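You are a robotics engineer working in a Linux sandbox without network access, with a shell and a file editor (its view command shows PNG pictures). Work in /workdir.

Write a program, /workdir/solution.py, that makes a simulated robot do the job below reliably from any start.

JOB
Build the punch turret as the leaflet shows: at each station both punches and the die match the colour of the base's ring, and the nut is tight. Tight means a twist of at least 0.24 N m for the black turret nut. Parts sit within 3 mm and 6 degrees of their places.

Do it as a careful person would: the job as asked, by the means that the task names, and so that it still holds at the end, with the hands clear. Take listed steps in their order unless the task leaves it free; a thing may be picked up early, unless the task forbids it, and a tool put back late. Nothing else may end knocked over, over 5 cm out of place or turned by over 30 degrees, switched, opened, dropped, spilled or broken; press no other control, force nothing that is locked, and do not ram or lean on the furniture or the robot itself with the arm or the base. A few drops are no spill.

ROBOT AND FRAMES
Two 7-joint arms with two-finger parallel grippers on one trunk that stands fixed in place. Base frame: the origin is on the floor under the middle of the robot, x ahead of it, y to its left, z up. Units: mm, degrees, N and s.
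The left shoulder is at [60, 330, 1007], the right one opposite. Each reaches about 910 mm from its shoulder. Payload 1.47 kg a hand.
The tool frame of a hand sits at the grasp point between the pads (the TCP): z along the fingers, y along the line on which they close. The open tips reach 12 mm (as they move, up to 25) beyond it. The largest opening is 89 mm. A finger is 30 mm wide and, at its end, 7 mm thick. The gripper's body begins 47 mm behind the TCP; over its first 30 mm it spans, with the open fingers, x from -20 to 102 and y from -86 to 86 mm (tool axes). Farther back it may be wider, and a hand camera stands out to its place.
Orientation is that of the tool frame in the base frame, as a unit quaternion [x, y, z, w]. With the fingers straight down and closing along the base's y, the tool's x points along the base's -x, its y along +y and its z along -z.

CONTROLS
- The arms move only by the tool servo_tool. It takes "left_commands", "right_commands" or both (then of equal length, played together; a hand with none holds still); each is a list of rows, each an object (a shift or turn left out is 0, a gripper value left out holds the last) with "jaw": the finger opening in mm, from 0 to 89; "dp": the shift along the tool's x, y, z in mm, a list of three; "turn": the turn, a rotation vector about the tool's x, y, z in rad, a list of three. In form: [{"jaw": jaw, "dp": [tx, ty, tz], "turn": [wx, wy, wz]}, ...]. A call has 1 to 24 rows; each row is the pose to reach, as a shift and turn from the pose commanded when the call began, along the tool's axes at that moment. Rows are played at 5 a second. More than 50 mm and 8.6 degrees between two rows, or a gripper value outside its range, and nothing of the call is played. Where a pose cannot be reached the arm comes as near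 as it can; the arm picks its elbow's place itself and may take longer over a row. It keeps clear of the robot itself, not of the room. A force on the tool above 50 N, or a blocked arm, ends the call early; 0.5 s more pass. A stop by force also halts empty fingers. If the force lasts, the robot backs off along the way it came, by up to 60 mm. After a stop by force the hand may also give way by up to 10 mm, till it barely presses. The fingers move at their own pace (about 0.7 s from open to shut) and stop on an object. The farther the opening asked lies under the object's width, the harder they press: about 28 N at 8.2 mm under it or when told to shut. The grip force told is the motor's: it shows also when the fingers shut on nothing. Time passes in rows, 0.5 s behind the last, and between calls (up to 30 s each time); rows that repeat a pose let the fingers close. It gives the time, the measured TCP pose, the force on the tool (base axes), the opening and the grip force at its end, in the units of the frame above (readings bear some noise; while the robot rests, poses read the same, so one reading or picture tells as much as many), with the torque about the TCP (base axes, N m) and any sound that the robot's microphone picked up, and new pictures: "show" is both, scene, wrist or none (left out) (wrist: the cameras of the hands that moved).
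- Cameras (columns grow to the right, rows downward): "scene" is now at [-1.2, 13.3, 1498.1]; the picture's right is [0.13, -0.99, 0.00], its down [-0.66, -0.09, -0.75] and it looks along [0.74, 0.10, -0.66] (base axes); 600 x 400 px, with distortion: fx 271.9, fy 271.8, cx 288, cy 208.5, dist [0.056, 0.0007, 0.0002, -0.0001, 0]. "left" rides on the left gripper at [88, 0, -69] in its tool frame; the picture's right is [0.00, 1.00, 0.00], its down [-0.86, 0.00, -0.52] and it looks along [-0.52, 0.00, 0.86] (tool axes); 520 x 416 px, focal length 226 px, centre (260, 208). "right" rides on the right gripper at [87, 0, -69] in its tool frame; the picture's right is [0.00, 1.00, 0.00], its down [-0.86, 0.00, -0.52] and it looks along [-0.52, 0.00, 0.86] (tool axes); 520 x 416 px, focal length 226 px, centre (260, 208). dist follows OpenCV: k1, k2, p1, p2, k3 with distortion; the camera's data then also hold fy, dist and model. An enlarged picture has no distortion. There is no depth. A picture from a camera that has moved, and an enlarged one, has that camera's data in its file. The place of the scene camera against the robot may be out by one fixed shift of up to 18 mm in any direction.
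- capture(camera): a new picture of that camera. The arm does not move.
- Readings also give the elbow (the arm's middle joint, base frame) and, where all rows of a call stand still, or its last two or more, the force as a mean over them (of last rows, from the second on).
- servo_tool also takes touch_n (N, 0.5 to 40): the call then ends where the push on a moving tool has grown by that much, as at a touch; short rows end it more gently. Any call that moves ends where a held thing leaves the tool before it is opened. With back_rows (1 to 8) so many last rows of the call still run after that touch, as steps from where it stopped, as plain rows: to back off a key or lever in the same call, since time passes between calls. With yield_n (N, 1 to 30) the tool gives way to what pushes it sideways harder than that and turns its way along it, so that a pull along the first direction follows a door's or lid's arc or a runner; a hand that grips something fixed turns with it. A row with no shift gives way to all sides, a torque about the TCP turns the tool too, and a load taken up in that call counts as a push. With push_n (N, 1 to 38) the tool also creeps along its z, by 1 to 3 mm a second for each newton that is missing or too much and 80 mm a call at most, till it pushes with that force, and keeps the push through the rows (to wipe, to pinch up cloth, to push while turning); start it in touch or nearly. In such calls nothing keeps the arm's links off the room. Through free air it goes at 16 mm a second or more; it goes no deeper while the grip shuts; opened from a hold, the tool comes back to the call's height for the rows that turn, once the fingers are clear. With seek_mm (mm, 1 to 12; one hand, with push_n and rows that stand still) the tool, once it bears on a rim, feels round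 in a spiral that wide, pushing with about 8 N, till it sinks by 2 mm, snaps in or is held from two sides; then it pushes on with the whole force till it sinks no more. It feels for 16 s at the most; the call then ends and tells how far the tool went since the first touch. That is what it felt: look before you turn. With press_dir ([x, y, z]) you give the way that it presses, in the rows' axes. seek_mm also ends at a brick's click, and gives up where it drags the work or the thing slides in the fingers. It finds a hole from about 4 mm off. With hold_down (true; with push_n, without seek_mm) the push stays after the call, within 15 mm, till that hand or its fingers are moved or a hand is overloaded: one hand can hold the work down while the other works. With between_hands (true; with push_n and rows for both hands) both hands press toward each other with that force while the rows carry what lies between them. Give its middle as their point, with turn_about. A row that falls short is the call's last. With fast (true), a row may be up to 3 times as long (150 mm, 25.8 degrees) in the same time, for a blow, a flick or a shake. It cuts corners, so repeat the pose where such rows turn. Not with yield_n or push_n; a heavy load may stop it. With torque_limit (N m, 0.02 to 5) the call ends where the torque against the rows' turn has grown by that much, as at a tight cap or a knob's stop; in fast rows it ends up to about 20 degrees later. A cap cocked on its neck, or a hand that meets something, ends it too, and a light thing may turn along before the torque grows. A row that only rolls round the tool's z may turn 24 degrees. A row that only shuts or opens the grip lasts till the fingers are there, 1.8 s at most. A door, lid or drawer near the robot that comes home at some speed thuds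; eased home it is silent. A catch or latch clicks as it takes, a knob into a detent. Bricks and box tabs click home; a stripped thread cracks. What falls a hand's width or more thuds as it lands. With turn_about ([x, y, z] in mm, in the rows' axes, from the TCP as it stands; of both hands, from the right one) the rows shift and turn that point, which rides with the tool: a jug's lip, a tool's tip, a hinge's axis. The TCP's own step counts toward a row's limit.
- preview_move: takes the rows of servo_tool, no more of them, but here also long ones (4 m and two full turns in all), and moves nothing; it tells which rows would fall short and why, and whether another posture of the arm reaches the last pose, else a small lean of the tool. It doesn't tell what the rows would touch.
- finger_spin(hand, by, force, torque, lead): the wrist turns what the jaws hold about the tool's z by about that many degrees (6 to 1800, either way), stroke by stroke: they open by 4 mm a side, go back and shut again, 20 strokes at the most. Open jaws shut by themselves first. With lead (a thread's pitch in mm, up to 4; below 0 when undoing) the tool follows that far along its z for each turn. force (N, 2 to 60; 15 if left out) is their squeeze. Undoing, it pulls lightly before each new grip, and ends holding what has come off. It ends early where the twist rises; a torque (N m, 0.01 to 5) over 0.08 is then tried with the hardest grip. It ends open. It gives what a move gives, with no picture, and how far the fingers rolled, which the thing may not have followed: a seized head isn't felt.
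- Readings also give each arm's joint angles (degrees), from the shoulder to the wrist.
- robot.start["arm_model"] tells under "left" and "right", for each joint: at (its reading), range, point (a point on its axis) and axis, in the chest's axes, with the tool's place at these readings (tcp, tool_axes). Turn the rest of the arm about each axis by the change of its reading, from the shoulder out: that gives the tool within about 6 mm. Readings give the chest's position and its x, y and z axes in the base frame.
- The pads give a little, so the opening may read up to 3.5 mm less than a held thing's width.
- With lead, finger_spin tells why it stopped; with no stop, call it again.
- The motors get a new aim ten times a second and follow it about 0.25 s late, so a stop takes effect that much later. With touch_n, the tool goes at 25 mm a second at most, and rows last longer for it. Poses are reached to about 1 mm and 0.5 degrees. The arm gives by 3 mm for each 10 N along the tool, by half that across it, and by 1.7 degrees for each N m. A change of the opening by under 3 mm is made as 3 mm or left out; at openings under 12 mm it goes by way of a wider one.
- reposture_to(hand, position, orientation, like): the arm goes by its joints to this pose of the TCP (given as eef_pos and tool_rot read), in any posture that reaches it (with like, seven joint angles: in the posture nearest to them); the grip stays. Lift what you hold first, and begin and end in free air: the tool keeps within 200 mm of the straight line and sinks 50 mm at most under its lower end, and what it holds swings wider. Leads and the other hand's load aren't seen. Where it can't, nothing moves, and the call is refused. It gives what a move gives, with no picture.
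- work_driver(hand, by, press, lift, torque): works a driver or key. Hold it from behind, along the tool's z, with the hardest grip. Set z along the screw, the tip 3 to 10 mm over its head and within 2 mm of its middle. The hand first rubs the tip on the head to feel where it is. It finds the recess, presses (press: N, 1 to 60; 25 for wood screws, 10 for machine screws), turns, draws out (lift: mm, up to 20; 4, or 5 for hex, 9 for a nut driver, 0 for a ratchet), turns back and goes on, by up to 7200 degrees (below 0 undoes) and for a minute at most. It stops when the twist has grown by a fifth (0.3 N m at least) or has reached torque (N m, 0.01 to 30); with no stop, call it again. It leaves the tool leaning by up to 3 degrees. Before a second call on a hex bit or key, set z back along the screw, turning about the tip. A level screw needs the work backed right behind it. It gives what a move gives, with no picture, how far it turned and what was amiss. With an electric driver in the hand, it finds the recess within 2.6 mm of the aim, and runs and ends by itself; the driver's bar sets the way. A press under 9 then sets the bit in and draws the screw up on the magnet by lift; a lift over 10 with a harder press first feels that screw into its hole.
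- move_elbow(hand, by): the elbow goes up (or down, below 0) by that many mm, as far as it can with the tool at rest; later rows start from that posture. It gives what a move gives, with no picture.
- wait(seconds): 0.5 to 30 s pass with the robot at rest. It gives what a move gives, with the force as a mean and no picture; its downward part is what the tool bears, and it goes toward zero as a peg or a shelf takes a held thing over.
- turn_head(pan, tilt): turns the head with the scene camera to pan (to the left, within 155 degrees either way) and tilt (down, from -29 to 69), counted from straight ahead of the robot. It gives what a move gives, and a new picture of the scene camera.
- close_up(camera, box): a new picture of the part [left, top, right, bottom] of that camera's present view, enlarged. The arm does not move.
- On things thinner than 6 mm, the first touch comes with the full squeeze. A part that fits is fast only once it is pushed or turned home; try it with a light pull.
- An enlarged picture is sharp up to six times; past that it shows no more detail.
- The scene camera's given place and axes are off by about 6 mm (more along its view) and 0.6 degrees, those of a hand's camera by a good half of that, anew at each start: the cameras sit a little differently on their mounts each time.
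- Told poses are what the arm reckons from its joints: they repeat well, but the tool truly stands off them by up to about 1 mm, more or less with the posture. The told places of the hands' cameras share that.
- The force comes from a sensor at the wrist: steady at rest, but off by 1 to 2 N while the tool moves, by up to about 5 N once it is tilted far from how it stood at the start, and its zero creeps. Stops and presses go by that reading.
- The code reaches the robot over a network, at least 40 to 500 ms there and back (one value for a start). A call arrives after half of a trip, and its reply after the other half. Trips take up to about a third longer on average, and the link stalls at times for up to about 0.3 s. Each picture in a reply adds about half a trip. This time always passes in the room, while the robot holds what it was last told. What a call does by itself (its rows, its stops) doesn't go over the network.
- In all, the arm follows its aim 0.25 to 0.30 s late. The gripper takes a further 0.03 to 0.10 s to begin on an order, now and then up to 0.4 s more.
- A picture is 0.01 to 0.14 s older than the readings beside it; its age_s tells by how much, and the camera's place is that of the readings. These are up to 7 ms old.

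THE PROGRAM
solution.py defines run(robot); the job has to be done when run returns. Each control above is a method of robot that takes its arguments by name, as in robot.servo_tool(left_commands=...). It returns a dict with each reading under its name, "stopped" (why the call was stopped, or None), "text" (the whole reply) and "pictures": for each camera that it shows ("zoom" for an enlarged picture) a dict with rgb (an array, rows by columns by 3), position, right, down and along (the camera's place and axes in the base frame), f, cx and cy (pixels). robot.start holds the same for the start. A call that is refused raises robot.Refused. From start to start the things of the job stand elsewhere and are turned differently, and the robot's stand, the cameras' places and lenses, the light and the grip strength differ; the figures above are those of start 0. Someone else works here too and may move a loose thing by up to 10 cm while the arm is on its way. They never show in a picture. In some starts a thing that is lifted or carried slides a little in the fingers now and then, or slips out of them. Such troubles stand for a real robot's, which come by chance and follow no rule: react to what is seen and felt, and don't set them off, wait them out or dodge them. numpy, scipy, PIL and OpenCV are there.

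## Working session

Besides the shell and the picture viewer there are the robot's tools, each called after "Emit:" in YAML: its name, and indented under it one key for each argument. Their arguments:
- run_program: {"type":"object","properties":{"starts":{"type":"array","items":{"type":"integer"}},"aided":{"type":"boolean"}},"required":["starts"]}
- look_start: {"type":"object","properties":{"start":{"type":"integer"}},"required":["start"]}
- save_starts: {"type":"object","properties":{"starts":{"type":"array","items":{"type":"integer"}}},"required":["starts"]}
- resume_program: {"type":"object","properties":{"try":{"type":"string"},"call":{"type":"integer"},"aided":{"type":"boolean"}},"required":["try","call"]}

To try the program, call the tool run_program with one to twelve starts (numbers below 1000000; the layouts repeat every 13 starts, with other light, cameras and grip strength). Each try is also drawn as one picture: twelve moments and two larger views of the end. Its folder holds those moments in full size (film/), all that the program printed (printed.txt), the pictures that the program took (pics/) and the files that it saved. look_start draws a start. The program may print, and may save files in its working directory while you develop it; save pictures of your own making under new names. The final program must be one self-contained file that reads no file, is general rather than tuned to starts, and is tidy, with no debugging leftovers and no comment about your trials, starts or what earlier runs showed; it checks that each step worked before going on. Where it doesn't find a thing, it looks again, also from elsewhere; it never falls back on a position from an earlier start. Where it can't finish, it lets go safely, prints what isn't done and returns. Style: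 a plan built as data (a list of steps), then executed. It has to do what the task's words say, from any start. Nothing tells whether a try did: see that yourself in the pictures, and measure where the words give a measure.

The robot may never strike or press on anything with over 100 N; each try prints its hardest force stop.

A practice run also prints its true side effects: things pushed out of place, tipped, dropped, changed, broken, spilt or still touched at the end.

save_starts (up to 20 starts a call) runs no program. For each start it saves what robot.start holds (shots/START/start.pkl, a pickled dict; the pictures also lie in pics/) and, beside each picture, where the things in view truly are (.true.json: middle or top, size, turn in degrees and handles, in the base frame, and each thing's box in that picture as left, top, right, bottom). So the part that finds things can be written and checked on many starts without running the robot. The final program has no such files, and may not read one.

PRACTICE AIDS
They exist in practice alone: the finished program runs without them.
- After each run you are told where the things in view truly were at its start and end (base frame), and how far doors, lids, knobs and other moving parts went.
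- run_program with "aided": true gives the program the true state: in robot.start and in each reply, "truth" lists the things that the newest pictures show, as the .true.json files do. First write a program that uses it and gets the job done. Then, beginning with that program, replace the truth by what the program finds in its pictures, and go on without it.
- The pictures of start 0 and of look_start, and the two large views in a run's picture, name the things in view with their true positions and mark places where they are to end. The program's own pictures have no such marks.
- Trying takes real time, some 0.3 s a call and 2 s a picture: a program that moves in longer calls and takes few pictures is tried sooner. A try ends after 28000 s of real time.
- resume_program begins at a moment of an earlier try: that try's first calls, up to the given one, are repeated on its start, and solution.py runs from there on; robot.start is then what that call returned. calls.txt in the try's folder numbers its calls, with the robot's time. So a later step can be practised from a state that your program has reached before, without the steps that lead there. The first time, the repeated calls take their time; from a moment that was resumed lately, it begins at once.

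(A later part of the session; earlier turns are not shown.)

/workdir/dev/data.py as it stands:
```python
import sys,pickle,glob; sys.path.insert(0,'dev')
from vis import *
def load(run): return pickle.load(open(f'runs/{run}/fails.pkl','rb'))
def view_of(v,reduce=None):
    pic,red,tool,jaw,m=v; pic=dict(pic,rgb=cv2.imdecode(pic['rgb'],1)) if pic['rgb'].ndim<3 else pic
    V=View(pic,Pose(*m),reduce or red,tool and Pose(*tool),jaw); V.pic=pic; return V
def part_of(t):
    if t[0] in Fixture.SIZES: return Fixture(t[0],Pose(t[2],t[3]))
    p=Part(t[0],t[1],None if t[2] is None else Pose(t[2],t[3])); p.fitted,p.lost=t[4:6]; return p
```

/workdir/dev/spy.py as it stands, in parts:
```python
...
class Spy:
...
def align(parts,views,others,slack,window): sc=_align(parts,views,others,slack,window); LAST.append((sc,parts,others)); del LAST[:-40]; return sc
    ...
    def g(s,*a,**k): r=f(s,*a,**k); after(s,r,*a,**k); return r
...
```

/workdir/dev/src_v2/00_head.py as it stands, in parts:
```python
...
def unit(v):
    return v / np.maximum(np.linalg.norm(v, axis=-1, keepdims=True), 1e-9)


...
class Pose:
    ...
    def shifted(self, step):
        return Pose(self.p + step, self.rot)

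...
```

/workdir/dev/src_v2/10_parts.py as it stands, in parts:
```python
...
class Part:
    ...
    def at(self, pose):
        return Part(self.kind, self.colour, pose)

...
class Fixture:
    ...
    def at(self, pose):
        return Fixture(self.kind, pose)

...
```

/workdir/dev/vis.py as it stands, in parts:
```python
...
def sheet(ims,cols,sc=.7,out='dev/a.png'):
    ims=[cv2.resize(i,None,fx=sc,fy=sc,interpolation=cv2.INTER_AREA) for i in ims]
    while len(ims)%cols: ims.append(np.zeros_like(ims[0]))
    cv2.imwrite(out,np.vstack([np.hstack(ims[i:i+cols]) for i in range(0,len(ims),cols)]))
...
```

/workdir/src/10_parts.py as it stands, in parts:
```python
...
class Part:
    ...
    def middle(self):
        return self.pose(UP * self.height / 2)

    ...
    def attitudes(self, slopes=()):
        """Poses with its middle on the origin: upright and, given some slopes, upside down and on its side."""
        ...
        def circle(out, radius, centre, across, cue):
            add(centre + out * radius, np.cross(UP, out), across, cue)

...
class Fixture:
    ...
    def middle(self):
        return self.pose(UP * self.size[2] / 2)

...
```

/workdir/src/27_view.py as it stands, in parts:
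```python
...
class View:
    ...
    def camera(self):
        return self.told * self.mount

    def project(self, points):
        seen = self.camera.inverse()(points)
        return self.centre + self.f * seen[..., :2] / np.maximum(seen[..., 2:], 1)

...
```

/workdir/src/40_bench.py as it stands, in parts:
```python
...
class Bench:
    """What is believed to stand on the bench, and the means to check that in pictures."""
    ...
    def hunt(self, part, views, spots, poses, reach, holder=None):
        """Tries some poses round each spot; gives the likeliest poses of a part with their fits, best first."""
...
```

```bash
cd /workdir; cat > dev/b9.py <<'E'
from b2 import *
B=Bench(); ims=[]
L=load('027_start4')
for e in L:
    if e['no'] not in (48,49,57,58,51,59): continue
    B.parts=[part_of(p) for p in e['parts']]; B.base=B.parts[0]; B.fixtures=[part_of(p) for p in e['fixtures']]; part=B.parts[e['idx'][0]]; v=view_of(e['views'][0])
    if e['tag']=='hunt': g=part.at(B.hunt(part,[v],e['extra'][0],part.attitudes((0,)),35)[0][1])
    else: g=part_of(e['extra'][4][0])
    ray=unit(g.middle-v.camera.p); g.pose=g.pose.shifted(ray*(901-g.middle[2])/ray[2]); f=align([g],[v],[],(3,3,.05,4,4,4),2); print(e['no'],f,g.pose.lean)
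    side=unit(np.cross(g.pose.axis,ray)); zs=np.arange(-6,97,.1); rs=np.arange(-16,16,.1)
    P=g.pose.p+zs[None,:,None]*g.pose.axis+rs[:,None,None]*side; s=v.pic['rgb'].shape[1]/v.size[0]
    im=cv2.remap(v.pic['rgb'][...,::-1],np.float32((v.project(P)+.5)*s-.5),None,cv2.INTER_CUBIC)
    for r,b,t in g.shape.solids+[g.shape.band]:
        for z in np.arange(b,t+.1,2):
            for sg in(-1,1): cv2.circle(im,(int((z+6)*10),int((sg*r+16)*10)),1,(0,255,255),-1)
    for z in range(0,91,10): cv2.line(im,((z+6)*10,0),((z+6)*10,10),(0,0,255),1)
    ims.append(im)
sheet(ims,2,1)
E
python3 dev/b9.py
```

```text
48 Fit(evidence=np.float64(41.500266733976844), share=np.float64(0.5928670082220515)) 91.99077599720577
49 Fit(evidence=np.float64(7.446566761668862), share=np.float64(0.5163633608809168)) 92.9630586974561
51 Fit(evidence=np.float64(27.355760330539823), share=np.float64(0.5891741112885027)) 94.17892023444783
57 Fit(evidence=np.float64(8.137398627569155), share=np.float64(0.5182383449776802)) 91.78053878020668
58 Fit(evidence=np.float64(39.67691140467488), share=np.float64(0.6055891517683148)) 91.96889291610368
59 Fit(evidence=np.float64(103.03600169181101), share=np.float64(0.7301407863231452)) 91.97015323630885
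```

View /workdir/dev/a.png

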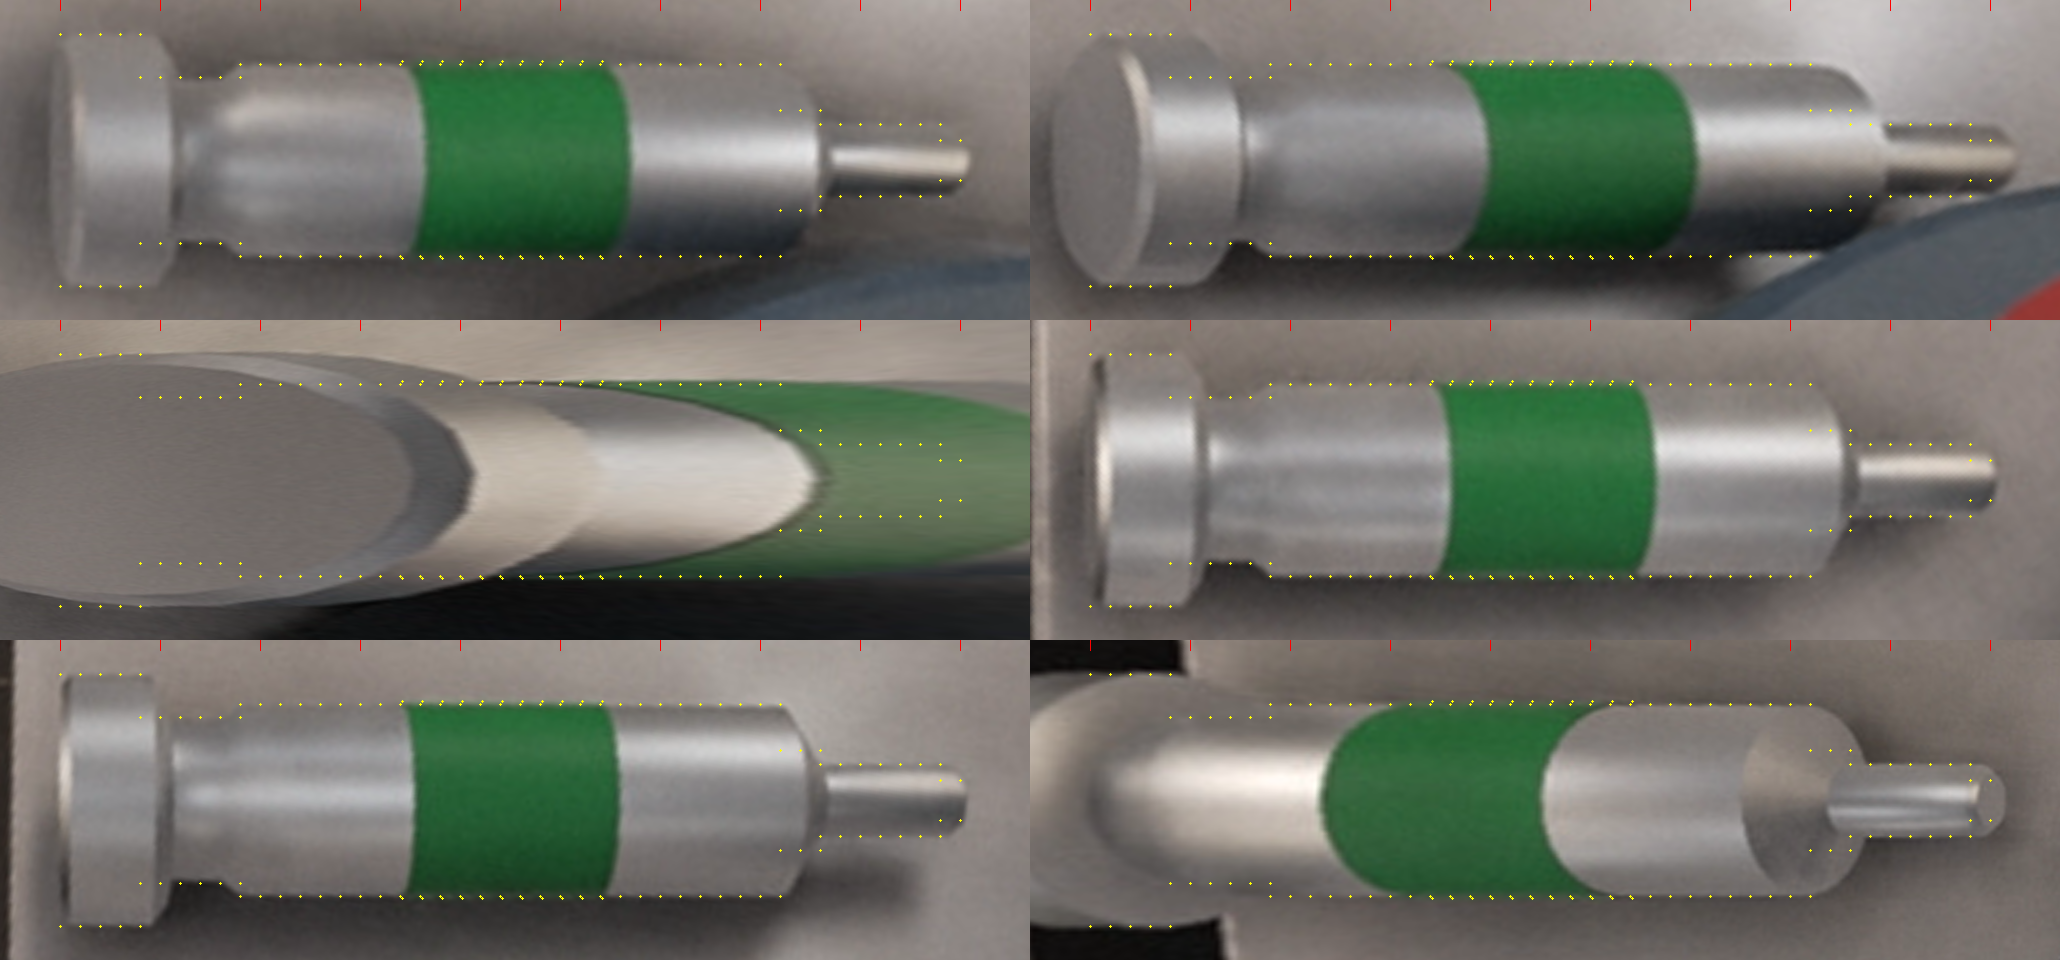

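```bash
cd /workdir; wc -l src/*.py; cat src/00_head.py src/10_parts.py src/20_kin.py
```

```text
   92 src/00_head.py
  222 src/10_parts.py
   67 src/20_kin.py
   84 src/25_shape.py
  188 src/27_view.py
  222 src/30_arm.py
  167 src/40_bench.py
  211 src/50_eyes.py
  154 src/60_plan.py
  337 src/70_job.py
   53 src/90_run.py
 1797 total
"""Builds the punch turret in the leaflet's order with a two-armed robot.

Units are mm, degrees and N.  A hand's attitude is given by its heading (the compass direction in which
the fingers point) and its tilt from straight down, with the hand camera on top.
"""
from collections import namedtuple
from functools import lru_cache, partial
from itertools import chain, groupby, islice, product

import cv2
import numpy as np
from scipy.optimize import least_squares
from scipy.spatial.transform import Rotation as Rot

UP = np.array([0.0, 0.0, 1.0])


class Setback(Exception):
    """A step went wrong in a way that a fresh look and another attempt may mend."""


def unit(v):
    return v / np.maximum(np.linalg.norm(v, axis=-1, keepdims=True), 1e-9)


def length(v):
    return float(np.linalg.norm(v))


def compass(angle):
    angle = np.radians(angle)
    return np.stack([np.cos(angle), np.sin(angle), 0.0 * angle], -1)


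def bearing(v):
    return np.degrees(np.arctan2(v[1], v[0]))


def wrap(angle, period=360.0):
    return (angle + period / 2) % period - period / 2


def turn(vector):
    """Rotation matrix of a rotation vector in degrees."""
    return Rot.from_rotvec(np.radians(vector)).as_matrix()


def turn_of(rot):
    return np.degrees(Rot.from_matrix(rot).as_rotvec())


def attitude(heading, tilt):
    ahead, c, s = compass(heading), np.cos(np.radians(tilt)), np.sin(np.radians(tilt))
    x, z = c * ahead + s * UP, s * ahead - c * UP
    return np.array([x, np.cross(z, x), z]).T


class Pose:
    """A rigid placement: position p and rotation matrix rot."""

    def __init__(self, p, rot=np.eye(3)):
        self.p, self.rot = np.array(p, float), rot

    def __call__(self, points):
        return np.asarray(points, float) @ self.rot.T + self.p

    def __mul__(self, other):
        return Pose(self(other.p), self.rot @ other.rot)

    def inverse(self):
        return Pose(-self.rot.T @ self.p, self.rot.T)

    def shifted(self, step):
        return Pose(self.p + step, self.rot)

    def spun(self, angle):
        return Pose(self.p, self.rot @ turn(UP * angle))

    @property
    def axis(self):
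        return self.rot[:, 2]

    @property
    def yaw(self):
        return bearing(self.rot[:, 0])

    @property
    def lean(self):
        return np.degrees(np.arccos(np.clip(self.rot[2, 2], -1, 1)))


ORIGIN = Pose([0, 0, 0])
BENCH_HEIGHT, BENCH_EDGE = 890.0, 400.0
BASE_PLACE = Pose([575, 100, BENCH_HEIGHT]).spun(-3)
STATIONS = compass(45 + 90 * np.arange(4)) * 47.0
TIP_RADIUS = {'red': 5.6, 'green': 3.6}
PLATES = ('base', 'die table', 'guide')
REVERSIBLE = ('spacer', 'nut')

# solids: stacked cylinders (radius, bottom, top), measured from the foot; outlines: the cue that tells each
# from its background; circles and holes: (radius, height, cue inside or outside), round its axis or round
# each station; band: radius, bottom and top of the coloured band on its wall; square: height of the square hole.
Shape = namedtuple('Shape', 'solids outlines circles holes band square', defaults=((), (), (), None, None))


@lru_cache(maxsize=None)
def shape_of(kind, colour):
    tip = TIP_RADIUS.get(colour, 0)
    return {
        'base': Shape([(76, 0, 30), (18, 30, 79), (12.8, 79, 201), (5, 201, 216)],
                      holes=[(20.5, 30, '+ring'), (14.4, 30, '-ring')]),
        'lower punch': Shape([(12.6, 0, 8), (9.6, 18, 72), (tip, 76, 88.4), (8.3, 8, 18), (5, 72, 76), (2, 88, 90)],
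                             3 * ['any'], [(tip - 0.65, 90, '-dark'), (11.8, 0, '+any')], band=(9.8, 34.2, 54.4)),
        'die table': Shape([(67.7, 0, 26.7), (17.8, 26.7, 49)], 2 * ['any'], holes=[(15.9, 26.7, '+any')], square=49),
        'die': Shape([(14.8, 0, 22)], band=(14.9, 8.3, 13.3), circles=[
            (13.7, 22, f'+{colour}'), (9, 22, f'-{colour}'), (14.3, 0, '+any'), (tip, 0, '+dark')]),
        'spacer': Shape([(18, 0, 42)], ['any'], [(r, z, cue) for z in (0, 42)
                                                 for r, cue in ((17.9, '+brass'), (13.3, '-brass'))]),
        'guide': Shape([(67.6, 0, 21.6), (17.7, 21.6, 36)], ['blue', 'any'], holes=[(10.4, 21.6, '+any')], square=36),
        'nut': Shape([(17.8, 0, 16)], ['dark'], [(5.1, 0, '+any'), (5.1, 16, '+any')]),
        'upper punch': Shape([(tip, 0, 16), (9.4, 16, 85), (12.3, 85, 94.2), (9, 94, 95)], 3 * ['dark'],
                             [(9.05, 95, f'+{colour}')], band=(9.8, 45, 61.5)),
    }[kind]


# The pads' lowest corner is `low` over the part's foot, and the part's axis is `ahead` of the pads' middle.
Grip = namedtuple('Grip', 'tilt low ahead width')

# stock: height of the foot over the bench as the part is laid out, and what holds it there; plate and seat:
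# the plate that takes it and the height of its foot over that plate's; fall: how far it may sink into its
# seat by itself; grips: those for a part that stands, the usual one first; side_grips: those for one that lies.
Handling = namedtuple('Handling', 'stock holder plate seat fall grips side_grips', defaults=[()])
HANDLING = {
    'base': Handling(0, None, None, 0, 0, [Grip(60, 83, 5, 20), Grip(45, 83, 5, 20)]),
    'lower punch': Handling(8, 'lower block', 'base', 14, 0, [Grip(60, 36.5, 10, 19), Grip(25, 52, 0, 19)],
                            [Grip(60, 33, 17, 19), Grip(72, 33, 16, 19), Grip(60, 21, 17, 19), Grip(45, 38, 17, 19),
                             Grip(90, 22, 12, 19), Grip(90, 40, 12, 19)]),
    'die table': Handling(10, 'board', 'base', 79, 0, [Grip(45, 29.5, 4, 36), Grip(25, 29.5, 0, 36)]),
    'die': Handling(8, 'rack plate', 'die table', 12, 12,
                    [Grip(60, 8, 8.5, 29.5), Grip(25, 8, 0, 29.5), Grip(60, 16.5, 10, 29.5)],
                    [Grip(68, 5.5, 12, 29.5), Grip(60, -4, 14, 29.5), Grip(90, -4, 11, 29.5), Grip(60, 16.5, 10, 29.5)]),
    'spacer': Handling(10, 'board', 'die table', 49, 0, [Grip(45, 15, 3, 36), Grip(25, 15, 0, 36)],
                       [Grip(60, 10, 11, 36), Grip(45, 6, 11, 36), Grip(90, 6, 11, 36)]),
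    'guide': Handling(10, 'board', 'die table', 91, 0, [Grip(45, 24, 4, 35), Grip(25, 24, 0, 35)]),
    'nut': Handling(10, 'board', 'guide', 45, 0, [Grip(45, 3, 4, 35), Grip(25, 3, 0, 35)],
                    [Grip(68, 2.5, 9, 35), Grip(90, -7, 11, 35)]),
    'upper punch': Handling(8, 'upper block', 'guide', -62, 52,
                            [Grip(60, 83.5, 10, 24.5), Grip(50, 83.5, 5, 24.5), Grip(60, 55, 10, 19)],
                            [Grip(60, 43, 17, 19), Grip(72, 43, 16, 19), Grip(45, 46, 17, 19), Grip(60, 22, 17, 19),
                             Grip(90, 24, 12, 19), Grip(90, 44, 12, 19)]),
}
KIT = ([(kind, None) for kind in PLATES + REVERSIBLE]
       + [(kind, colour) for kind in ('lower punch', 'die', 'upper punch') for colour in 2 * list(TIP_RADIUS)])


def column(centre, top, radius, half_length=0, half_width=0, yaw=0):
    """An obstacle that reaches up to some height, within a radius of a rectangle."""
    return centre[0], centre[1], top, radius, half_length, half_width, np.radians(yaw)


class Part:
    """A thing of the kit and where it is believed to be: its foot, with its axis along z."""

    def __init__(self, kind, colour=None, pose=None):
        self.kind, self.colour, self.pose = kind, colour, pose
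        self.shape = shape_of(kind, colour)
        self.height = max(top for _, _, top in self.shape.solids)
        self.radius = max(r for r, _, _ in self.shape.solids)
        self.fitted = self.lost = False
        self.fumbles = 0

    def __str__(self):
        return f'{self.colour} {self.kind}' if self.colour else self.kind

    def at(self, pose):
        return Part(self.kind, self.colour, pose)

    @property
    def middle(self):
        return self.pose(UP * self.height / 2)

    @property
    def lies(self):
        return 45 < self.pose.lean < 135

    def reversed(self, pose):
        """The pose that fills the same room with the part's ends exchanged."""
        return pose * Pose(UP * self.height, turn([180, 0, 0]))

    def attitudes(self, slopes=()):
        """Poses with its middle on the origin: upright and, given some slopes, upside down and on its side."""
        if self.kind in PLATES:
            tips = [np.zeros(3), *compass(np.arange(0, 360, 45)) * 15] if any(slopes) else [np.zeros(3)]
            rots = [turn(tip) @ turn(UP * yaw) for tip, yaw in product(tips, range(-40, 50, 10))]
        else:
            ways = range(0, 180 if self.kind in REVERSIBLE else 360, 10 if self.height > 50 else 20)
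            rots = [np.eye(3)] + [turn([180, 0, 0])] * (bool(slopes) and self.kind in ('die', 'upper punch'))
            rots += [turn(UP * way) @ turn([0, 90 + slope, 0]) for way, slope in product(ways, slopes)]
        return [Pose(-rot[:, 2] * self.height / 2, rot) for rot in rots]

    def resting(self, slopes=()):
        """The same attitudes, raised to rest on the origin."""
        return [pose.shifted(-UP * pose(self.hull())[:, 2].min()) for pose in self.attitudes(slopes)]

    def hull(self):
        """Points on its surface and axis, in its own frame."""
        ring = np.vstack([compass(np.arange(0, 360, 15 if self.radius > 30 else 30)), np.zeros(3)])
        return np.vstack([ring * r + z * UP for r, bottom, top in self.shape.solids
                          for z in np.linspace(bottom, top, int((top - bottom) / 20) + 2)])

    def columns(self):
        """Upright columns that contain it."""
        if self.pose.lean < 10:
            return [column(self.pose.p, self.pose.p[2] + top, r) for r, _, top in self.shape.solids]
        return [column(p, p[2] + r, r) for r, bottom, top in self.shape.solids
                for p in self.pose(np.linspace(bottom, top, int((top - bottom) / r) + 2)[:, None] * UP)]

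    def hides(self, points, eye):
        """Which of the points it hides from an eye."""
        back = self.pose.inverse()
        start = back(points)
        ray = back(eye) - start
        radius, bottom, top = np.array(self.shape.solids, float).T[:, :, None]
        rise = np.where(abs(ray[:, 2]) < 1e-6, 1e-6, ray[:, 2])
        ends = (np.array([bottom + 0.3, top - 0.3]) - start[:, 2]) / rise
        enter, leave = np.maximum(ends.min(0), 0), np.minimum(ends.max(0), 1)
        nearest = -(start[:, :2] * ray[:, :2]).sum(1) / ((ray[:, :2] ** 2).sum(1) + 1e-9)
        passing = start[:, :2] + np.clip(nearest, enter, leave)[..., None] * ray[:, :2]
        return ((enter < leave) & (np.linalg.norm(passing, axis=-1) < radius - 0.3)).any(0)

    def edges(self, eye):
        """The edges that face an eye, as rows of point, direction, way to the cue's side, and cue."""
        eye, shape, rows = self.pose.inverse()(eye), self.shape, []

        def add(points, along, across, cue):
            channel, sign = CUES[cue]
            rows.append(np.column_stack([*np.broadcast_arrays(points, along, sign * across),
                                         np.full(len(points), channel)]))

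        def spokes(radius):
            return compass(np.linspace(0, 360, int(np.clip(3 * radius, 16, 72)), endpoint=False))

        def circle(out, radius, centre, across, cue):
            add(centre + out * radius, np.cross(UP, out), across, cue)

        def walls(radius, bottom, top, cue):
            half = np.degrees(np.arccos(min(1, radius / np.hypot(*eye[:2]))))
            heights = np.arange(bottom + 1.5, top - 1, 2.5)[:, None] * UP
            for out in compass(bearing(eye) + np.array([half, -half])) if half > 25 else ():
                add(out * radius + heights, UP, -out, cue)

        for (radius, bottom, top), outline in zip(shape.solids, shape.outlines):
            out = spokes(radius)
            walls(radius, bottom, top, outline)
            for z, face_seen in ((bottom, eye[2] < bottom), (top, eye[2] > top)):
                wall_seen = out @ eye > radius
                shown = wall_seen | face_seen if outline == 'any' else wall_seen != face_seen
                inward = -out[shown] * radius + UP * ((bottom + top) / 2 - z)
                circle(out[shown], radius, z * UP, inward, outline)
        for marks, centres in ((shape.circles, [np.zeros(3)]), (shape.holes, STATIONS)):
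            for (radius, z, cue), centre in product(marks, centres):
                if (eye[2] > z) == (z > 0):
                    out = spokes(radius)
                    circle(out, radius, centre + z * UP, -out if cue[0] == '+' else out, cue[1:])
        if shape.band:
            radius, *ends = shape.band
            out = spokes(radius)
            out = out[(unit(eye - out * radius - ends[1] * UP) * out).sum(1) * np.ptp(ends) > 2]
            walls(*shape.band, self.colour)
            for z, way in zip(ends, (UP, -UP)):
                circle(out, radius, z * UP, way, self.colour)
        for out in compass(np.arange(0, 360, 90)) if shape.square else ():
            side = np.cross(UP, out)
            add(out * 10.3 + shape.square * UP + np.linspace(-8, 8, 9)[:, None] * side, side, out, 'any')
        rows = np.vstack(rows or [np.zeros((0, 10))])
        return np.column_stack([self.pose(rows[:, :3]), rows[:, 3:6] @ self.pose.rot.T,
                                rows[:, 6:9] @ self.pose.rot.T, rows[:, 9]])


class Fixture:
    """A box that stays where it is: the board, the pieces of the rack, or the leaflet."""
    SIZES = {'board': (420, 170, 10), 'rack plate': (240, 260, 8), 'lower block': (44, 260, 17),
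             'upper block': (44, 260, 50), 'leaflet': (2, 420, 297)}
    colour = None
    fitted = lost = False

    def __init__(self, kind, pose):
        self.kind, self.pose, self.size = kind, pose, np.array(self.SIZES[kind], float)

    def at(self, pose):
        return Fixture(self.kind, pose)

    @property
    def middle(self):
        return self.pose(UP * self.size[2] / 2)

    def columns(self):
        """Upright columns that contain it: one, or a flight of them if it leans."""
        steps = self.pose(np.linspace(0, self.size[2], 7 if self.pose.lean > 1 else 2)[:, None] * UP)
        return [column((a + b) / 2, b[2], 0, (self.size[0] + length((b - a)[:2])) / 2, self.size[1] / 2, self.pose.yaw)
                for a, b in zip(steps, steps[1:])]

    def hides(self, points, eye):
        """Which of the points it hides from an eye."""
        start, end = ((np.asarray(p) - self.middle) @ self.pose.rot for p in (points, eye))
        half = np.maximum(self.size / 2 - 0.3, 0)
        ends = (np.array([-half, half])[:, None] - start) / (end - start + 1e-9)
        return np.maximum(ends.min(0).max(1), 0) < np.minimum(ends.max(0).min(1), 1)

    def edges(self, eye):
        """The outline of its front, in the form of Part.edges."""
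        corners = self.pose(self.size * [(-0.5, -0.5, 0), (-0.5, 0.5, 0), (-0.5, 0.5, 1), (-0.5, -0.5, 1)])
        return np.array([(*point, *unit(b - a), *unit(self.middle - point), CUES['any'][0])
                         for a, b in zip(corners, np.roll(corners, 1, 0)) for point in np.linspace(a, b, 40)])
class Kinematics:
    """Forward and closed-form inverse kinematics of one arm; joint 7 is the free parameter."""

    def __init__(self, start, side):
        model = start['arm_model'][side]
        chest = np.array(start['chest position'], float)
        self.at = np.radians(model['at'])
        self.low, self.high = np.radians(model['range']).T
        self.points = np.array(model['point']) + chest
        self.axes = unit(np.array(model['axis'], float))
        self.tcp = np.array(model['tcp']) + chest
        self.tool = Rot.from_matrix(np.array(model['tool_axes']).T).as_matrix()
        tcp, _, points, axes = self.forward(np.zeros(7))
        self.shoulder = points[0]
        self.sense = np.sign(axes[0, 2])
        self.upper = (points[3] - points[0])[[0, 2]]
        self.fore = (points[5] - points[3])[[0, 2]]
        self.hand = (tcp - points[5])[[0, 2]]

    def forward(self, q):
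        rot, shift, points, axes = np.eye(3), np.zeros(3), [], []
        turns = Rot.from_rotvec(self.axes * (q - self.at)[:, None]).as_matrix()
        for point, axis, turn in zip(self.points, self.axes, turns):
            points.append(rot @ point + shift)
            axes.append(rot @ axis)
            shift = shift + rot @ (point - turn @ point)
            rot = rot @ turn
        return rot @ self.tcp + shift, rot @ self.tool, np.array(points), np.array(axes)

    def postures(self, p, rot):
        """All postures (rad) for a pose, with their elbows, wrists and spare reach."""
        roll = np.tile(np.radians(np.arange(-170, 171, 2.5)), 2)
        branch = np.repeat([1, -1], len(roll) // 2)
        z = rot[:, 2]
        x6 = -np.cos(roll)[:, None] * rot[:, 0] + np.sin(roll)[:, None] * rot[:, 1]
        y6 = np.cross(z, x6)
        wrist = p - self.hand[1] * z - self.hand[0] * x6
        span = np.linalg.norm(wrist - self.shoulder, axis=1)
        d = (wrist - self.shoulder) / span[:, None]
        a, b = np.hypot(*self.upper), np.hypot(*self.fore)
        bend = (span ** 2 - a * a - b * b) / (2 * a * b)
        q4 = np.arccos(np.clip(bend, -1, 1)) + np.arctan2(*self.upper) - np.arctan2(*self.fore)
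        c4, s4 = np.cos(q4), np.sin(q4)
        chord = np.arctan2(self.upper[0] + c4 * self.fore[0] + s4 * self.fore[1],
                           self.upper[1] - s4 * self.fore[0] + c4 * self.fore[1])
        cone = q4 - chord
        along = (y6 * d).sum(1)
        e1 = unit(y6 - along[:, None] * d)
        k = -along / (np.tan(cone) * np.sqrt(1 - along ** 2) + 1e-9)
        side = k[:, None] * e1 + (branch * np.sqrt(np.clip(1 - k * k, 0, 1)))[:, None] * np.cross(d, e1)
        z3 = np.cos(chord)[:, None] * d - np.sin(chord)[:, None] * side
        x3 = np.sin(chord)[:, None] * d + np.cos(chord)[:, None] * side
        y3 = np.cross(z3, x3)
        z4 = c4[:, None] * z3 + s4[:, None] * x3
        x4 = np.cross(y3, z4)
        q5 = np.arctan2(-(y6 * x4).sum(1), (y6 * y3).sum(1))
        q6 = np.arctan2(np.cross(y6, z4) @ z, z4 @ z)
        elbow = self.shoulder + self.upper[0] * x3 + self.upper[1] * z3
        found = []
        for s in (1, -1):
            q = np.stack([self.sense * np.arctan2(s * z3[:, 1], s * z3[:, 0]),
                          s * np.arccos(np.clip(z3[:, 2], -1, 1)),
                          self.sense * np.arctan2(s * y3[:, 2], -s * x3[:, 2]),
                          q4, self.sense * q5, q6, self.sense * roll], 1)
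            good = (abs(bend) < 1) & (abs(k) < 1) & ((q > self.low) & (q < self.high)).all(1)
            found.append((q[good], elbow[good], wrist[good], (a + b - span)[good]))
        return [np.concatenate(column) for column in zip(*found)]
```

```bash
cd /workdir; cat src/25_shape.py src/27_view.py
```

```text
PAD_MIDDLE = np.array([0.0, 0.0, 4.5])

# The gripper as tapered blocks in the tool frame: middle and half size at either end.
BODY_BLOCKS = np.array([((0, 0, -47), (21, 48, 0), (0, 0, -160), (38, 48, 0)),
                        ((0, 0, -160), (40, 48, 0), (0, 0, -200), (42, 48, 0)),
                        ((-46, 0, -85), (11, 18, 0), (-46, 0, -122), (11, 18, 0)),
                        ((86, 0, -72), (15, 14, 0), (97, 0, -94), (15, 14, 0)),
                        ((80, 0, -97), (0, 5, 6), (35, 0, -125), (0, 5, 6))], float)


def finger_blocks(jaw):
    gap = jaw / 2
    tip = np.sqrt(55 ** 2 - (gap - 8) ** 2) - 30
    finger = np.array([((0, gap + 3.5, tip), (15, 3.5, 0), (0, gap + 3.5, tip - 40), (15, 3.5, 0)),
                       ((0, gap + 11, tip - 10), (9, 4, 0), (0, gap + 11, tip - 42), (9, 4, 0)),
                       ((0, gap + 12, tip - 42), (15, 8, 0), (0, 22, -60), (15, 8, 0)),
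                       ((0, gap + 15, tip - 48), (8, 0, 9), (0, min(gap + 53, 86), tip - 72 - gap / 4), (8, 0, 9))])
    return np.concatenate([finger, finger * [[1, -1, 1], [1, 1, 1], [1, -1, 1], [1, 1, 1]]])


@lru_cache(maxsize=None)
def hand_points(jaw):
    """Points on the gripper's surface, for clearance checks."""
    points = []
    for start, start_half, end, end_half in (*finger_blocks(jaw), *BODY_BLOCKS):
        pitch = 5 if start[2] > -45 else 9
        for t in np.linspace(0, 1, int(np.linalg.norm(end - start) / pitch) + 2):
            half = start_half + (end_half - start_half) * t
            ticks = [np.linspace(-1, 1, int(2 * h / pitch) + 2) if h else [0.0] for h in half]
            grid = np.stack(np.meshgrid(*ticks), -1).reshape(-1, 3)
            if 0 < t < 1:
                grid = grid[abs(grid).max(1) == 1]
            points.append(start + (end - start) * t + grid * half)
    return np.vstack(points)


def hold_of(grip):
    """The tool's pose in the frame of the part that it grips."""
    rot, tilt = attitude(0, grip.tilt), np.radians(grip.tilt)
    return Pose([-grip.ahead, 0, grip.low + 20 * np.cos(tilt) + 15 * np.sin(tilt)] - rot @ PAD_MIDDLE, rot)


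def rear_of(tool):
    """The level direction in which the hand backs away."""
    return -unit((tool.axis + 0.01 * tool.rot[:, 0]) * [1, 1, 0])


def higher_than(columns, height):
    return columns[columns[:, 2] > height]


def offsets(points, columns):
    """How far each point is outside and over each column that comes near."""
    middle = points[:, :2].mean(0)
    span = np.hypot(*(points[:, :2] - middle).T).max()
    near = np.hypot(*(columns[:, :2] - middle).T) - columns[:, 3:6].sum(1) < span + 110
    x, y, top, radius, *half, yaw = np.float32(higher_than(columns[near], points[:, 2].min() - 110).T)
    px, py, pz = np.float32(points.T[:, :, None])
    along = abs((px - x) * np.cos(yaw) + (py - y) * np.sin(yaw)) - half[0]
    across = abs((py - y) * np.cos(yaw) - (px - x) * np.sin(yaw)) - half[1]
    return from_corner(along, across) - radius, pz - top


def from_corner(a, b):
    """Signed distance from the quadrant in which both coordinates are negative."""
    return np.sqrt(np.maximum(a, 0) ** 2 + np.maximum(b, 0) ** 2) + np.minimum(np.maximum(a, b), 0)


def gaps(points, columns):
    """Distance of each point from the nearest column."""
    return from_corner(*offsets(points, columns)).min(1, initial=110)


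def rise_to_clear(points, columns, margin):
    """How far the points must rise to be level with the top of every column within a margin of them."""
    out, over = offsets(points, columns)
    return -float(over[out < margin].min(initial=110))


def link_gaps(tool, elbows, wrists, columns):
    """Clearance of forearm and wrist, for each of several postures."""
    knuckle = tool([0, 0, -235])
    balls = [wrists + (elbows - wrists) * t for t in (0, 0.15, 0.3, 0.5, 0.75, 1)] + [(wrists + knuckle) / 2]
    return gaps(np.vstack(balls), columns).reshape(len(balls), -1).min(0) - 60
# A cue names the channel in which an edge shows, and its sign there: log brightness, red against green,
# blue against yellow, and either ring colour.  The last one stands for a step in any channel.
CUES = {'dark': (0, -1), 'red': (1, 1), 'green': (1, -1), 'blue': (2, 1), 'brass': (2, -1), 'ring': (3, 1),
        'any': (4, 1)}
FAINTEST_STEP = np.array([0.016, 4.5, 4.0, 4.5], np.float32)
CUE_WEIGHT = np.array([1.0, 2.5, 1.5, 2.5, 1.0])
DIRECTIONS = 16
FINEST_PIXEL = 0.3


class View:
    """A picture, reduced by some factor, with its camera; mount corrects the camera's told pose."""

    def __init__(self, picture, mount, reduce=1.0, tool=None, jaw=0):
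        axes = np.array([picture['right'], picture['down'], picture['along']]).T
        self.told, self.mount = Pose(picture['position'], Rot.from_matrix(axes).as_matrix()), mount
        rgb = cv2.resize(np.float32(picture['rgb']), None, fx=1 / reduce, fy=1 / reduce, interpolation=cv2.INTER_AREA)
        self.f, self.centre = picture['f'] / reduce, np.array([picture['cx'], picture['cy']]) / reduce - 0.5
        self.size = np.array(rgb.shape[1::-1])
        r, g, b = cv2.split(cv2.GaussianBlur(rgb, (0, 0), 0.9))
        tint = r + b - 2 * g
        self.channels = np.dstack([np.log((r + g + b) / 3 + 15), tint, b - r, abs(tint)]) / FAINTEST_STEP
        self.free = np.zeros(rgb.shape[:2], np.uint8)
        self.free[3:-3, 3:-3] = 1
        self.maps = {}
        if tool is not None:
            self.mask_fingers(tool, jaw)

    @property
    def camera(self):
        return self.told * self.mount

    def project(self, points):
        seen = self.camera.inverse()(points)
        return self.centre + self.f * seen[..., :2] / np.maximum(seen[..., 2:], 1)

    def rays(self, pixels):
        flat = (np.asarray(pixels) - self.centre) / self.f
        return np.concatenate([flat, np.ones_like(flat[..., :1])], -1) @ self.camera.rot.T

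    def pixel_size(self, point):
        return max(self.camera.inverse()(point)[2], 1) / self.f

    def shows(self, pixels):
        x, y = np.clip(np.round(pixels), 0, self.size - 1).astype(int).T
        return self.free[y, x] > 0

    def sample(self, pixels):
        return cv2.remap(self.channels, np.float32(pixels), None, cv2.INTER_LINEAR, borderMode=cv2.BORDER_REPLICATE)

    def mask_fingers(self, tool, jaw):
        corners = np.array(list(product((-1, 1), repeat=3)))
        for start, start_half, end, end_half in finger_blocks(jaw):
            points = np.vstack([start + corners * (start_half + 0.8), end + corners * (end_half + 0.8)])
            outline = cv2.convexHull(np.int32(self.project(tool(points))))
            cv2.fillConvexPoly(self.free, outline, 0)

    def edges(self, parts, others):
        """The visible edge points of some parts: points, pixels, normals in the picture, cues and weights."""
        eye = self.camera.p
        rows = np.vstack([part.edges(eye) for part in parts])
        rows = rows[self.shows(self.project(rows[:, :3]))]
        for part in (*parts, *others):
            rows = rows[~part.hides(rows[:, :3], eye)]
        points, pixels, cues = rows[:, :3], self.project(rows[:, :3]), rows[:, 9].astype(int)
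        normals = unit(self.project(points + 0.1 * rows[:, 3:6]) - pixels)[:, ::-1] * [1, -1]
        side = ((self.project(points + 0.02 * rows[:, 6:9]) - pixels) * normals).sum(1)
        broadside = np.linalg.norm(np.cross(rows[:, 3:6], unit(points - eye)), axis=1)
        return points, pixels, normals * np.where(side < 0, -1, 1)[:, None], cues, CUE_WEIGHT[cues] * broadside

    def response(self, cue, direction):
        """How well each pixel's surroundings show an edge of one cue and direction, from 0 to 1."""
        if not self.maps:
            gx, gy = (cv2.Sobel(self.channels, cv2.CV_32F, *order) / 8 for order in ((1, 0), (0, 1)))
            length = np.maximum(np.hypot(gx, gy), 1.5)
            self.maps['gradient'] = gx / length, gy / length
        if (cue, direction) not in self.maps:
            gx, gy = self.maps['gradient']
            c, s, _ = np.float32(compass(direction * 360 / DIRECTIONS))
            fit = abs(c * gx[..., :3] + s * gy[..., :3]).max(2) if cue == 4 else c * gx[..., cue] + s * gy[..., cue]
            self.maps[cue, direction] = cv2.dilate(np.maximum(fit, 0) ** 5, np.ones((3, 3)))
        return self.maps[cue, direction]

    def best_shift(self, parts, others, reach, taken=()):
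        """Slides the parts' edges over the picture, avoiding the places of the parts that are taken.

        Gives the best match and its shift at constant height.
        """
        _, pixels, normals, cues, weights = self.edges(parts, others)
        if len(cues) < 15:
            return 0.0, np.zeros(3)
        middle = parts[0].middle
        n = int(reach / self.pixel_size(middle)) + 1
        total = np.zeros((2 * n + 1, 2 * n + 1), np.float32)
        directions = np.round(bearing(normals.T) * DIRECTIONS / 360).astype(int) % DIRECTIONS
        for (x, y), cue, direction, weight in zip(np.round(pixels).astype(int), cues, directions, np.float32(weights)):
            patch = self.response(cue, direction)[max(y - n, 0):y + n + 1, max(x - n, 0):x + n + 1]
            top, left = max(n - y, 0), max(n - x, 0)
            total[top:top + patch.shape[0], left:left + patch.shape[1]] += weight * patch
        for part in taken:
            where = self.project(part.middle) - self.project(middle) + n
            cv2.circle(total, np.int32(where).tolist(), int(1.4 * part.radius / self.pixel_size(middle)), 0, -1)
        _, best, _, where = cv2.minMaxLoc(cv2.GaussianBlur(total, (0, 0), 0.8))
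        ray = self.rays(self.project(middle) + where - n)
        shift = self.camera.p + ray * (middle[2] - self.camera.p[2]) / min(ray[2], -0.1) - middle
        return best / (weights.sum() + 10), shift

    def measure(self, parts, others, window):
        """Finds the picture's edges near the parts': points, normals of the edges' sight planes, weights, clarity."""
        points, pixels, normals, cues, weights = self.edges(parts, others)
        if not len(cues):
            return points, points, weights, weights
        n, tangents = int(max(window / self.pixel_size(parts[0].middle), 2.5)) + 1, normals[:, ::-1] * [1, -1]
        lines = pixels[:, None] + normals[:, None] * np.arange(-n - 2, n + 3)[:, None]
        left, right = (self.sample(lines + side * tangents[:, None]) for side in (-1, 1))

        def of_cue(steps):
            return np.dstack([steps, np.linalg.norm(steps[..., :3], axis=2)])[np.arange(len(cues)), :, cues]
        steps = of_cue((left + right)[:, 2:] - (left + right)[:, :-2]) / 4
        before, here, after = steps[:, :-2], steps[:, 1:-1], steps[:, 2:]
        square_on = here ** 2 / (here ** 2 + of_cue((right - left)[:, 2:-2] / 2) ** 2 + 1e-9)
        clarity = ((here >= before) & (here > after)) * np.clip(here - 0.5, 0, 1) * square_on ** 2
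        nearness = np.exp(-(np.arange(-n, n + 1) / n) ** 2)
        best = np.arange(len(cues)), np.argmax(clarity * np.sqrt(abs(here)) * nearness, 1)
        bend = np.minimum(before[best] - 2 * here[best] + after[best], -1e-6)
        offsets = best[1] - n + np.clip((before[best] - after[best]) / (2 * bend), -1, 1)
        found = pixels + normals * offsets[:, None]
        return points, unit(np.cross(self.rays(found), self.rays(found + tangents))), weights, clarity[best]


# How well a pose explains a picture: the edges found less those missed, and the share found.
Fit = namedtuple('Fit', 'evidence share')


def crossing(views, points):
    """Where the lines of sight from some views through some points meet."""
    across = [np.eye(3) - np.outer(*2 * [unit(point - view.camera.p)]) for view, point in zip(views, points)]
    return np.linalg.solve(sum(across), sum(a @ point for a, point in zip(across, points)))


def align(parts, views, others, slack, window):
    """Moves the parts as one body onto their edges in the views, and gives the Fit.

    slack is the expected error of their pose: three shifts and three turns.
    """
    pivot = parts[0].middle
    stiffness = (np.array(slack) * np.repeat([1, np.pi / 180], 3)) ** -2.0
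    total = np.zeros(6)
    for reach in (window, window, *np.geomspace(window, 0.9, 5)[1:], 0.9):
        normal, pull = np.diag(stiffness), -stiffness * total
        hits = visible = 0.0
        for view in views:
            points, planes, weights, clarity = view.measure(parts, others, reach)
            miss = (planes * (points - view.camera.p)).sum(1)
            grain = max(0.3, 0.5 * view.pixel_size(pivot))
            rows = np.hstack([planes, np.cross(points - pivot, planes)])
            trust = clarity * weights / (1 + (miss / max(grain, reach / 2)) ** 2) ** 2 / grain ** 2 / 4
            normal += rows.T @ (rows * trust[:, None])
            pull -= rows.T @ (trust * miss)
            hits += (weights * clarity / (1 + (miss / (1.3 * grain)) ** 4)).sum()
            visible += weights.sum()
        step = np.linalg.solve(normal, pull)
        total += step
        change = Pose(pivot + step[:3], turn(np.degrees(step[3:]))) * Pose(-pivot)
        for part in parts:
            part.pose = change * part.pose
    return Fit(2 * hits - visible, hits / max(visible, 40))


def solve_mount(sightings, base, mount_slack, base_slack):
    """Fits a correction of a camera's mount and the base's pose to pairs of a view and the base's apparent pose in it.

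    Gives both, and the largest misfit of a station that is left.
    """
    centres = STATIONS + UP * shape_of('base', None).solids[0][2]
    seen = [view.camera.inverse()(pose(centres)) for view, pose in sightings]
    slack = np.concatenate([mount_slack, base_slack])

    def unpack(x):
        return Pose(x[:3], turn(x[3:6])), base.shifted(x[6:9]).spun(x[9])

    def misfit(x):
        mount, pose = unpack(x)
        expected = np.vstack([(view.camera * mount).inverse()(pose(centres)) for view, _ in sightings])
        return np.cross(unit(np.vstack(seen)), expected).ravel()

    best = least_squares(lambda x: np.concatenate([misfit(x) / 0.35, x / slack]), np.zeros(10), x_scale=slack).x
    return *unpack(best), abs(misfit(best)).max()
```

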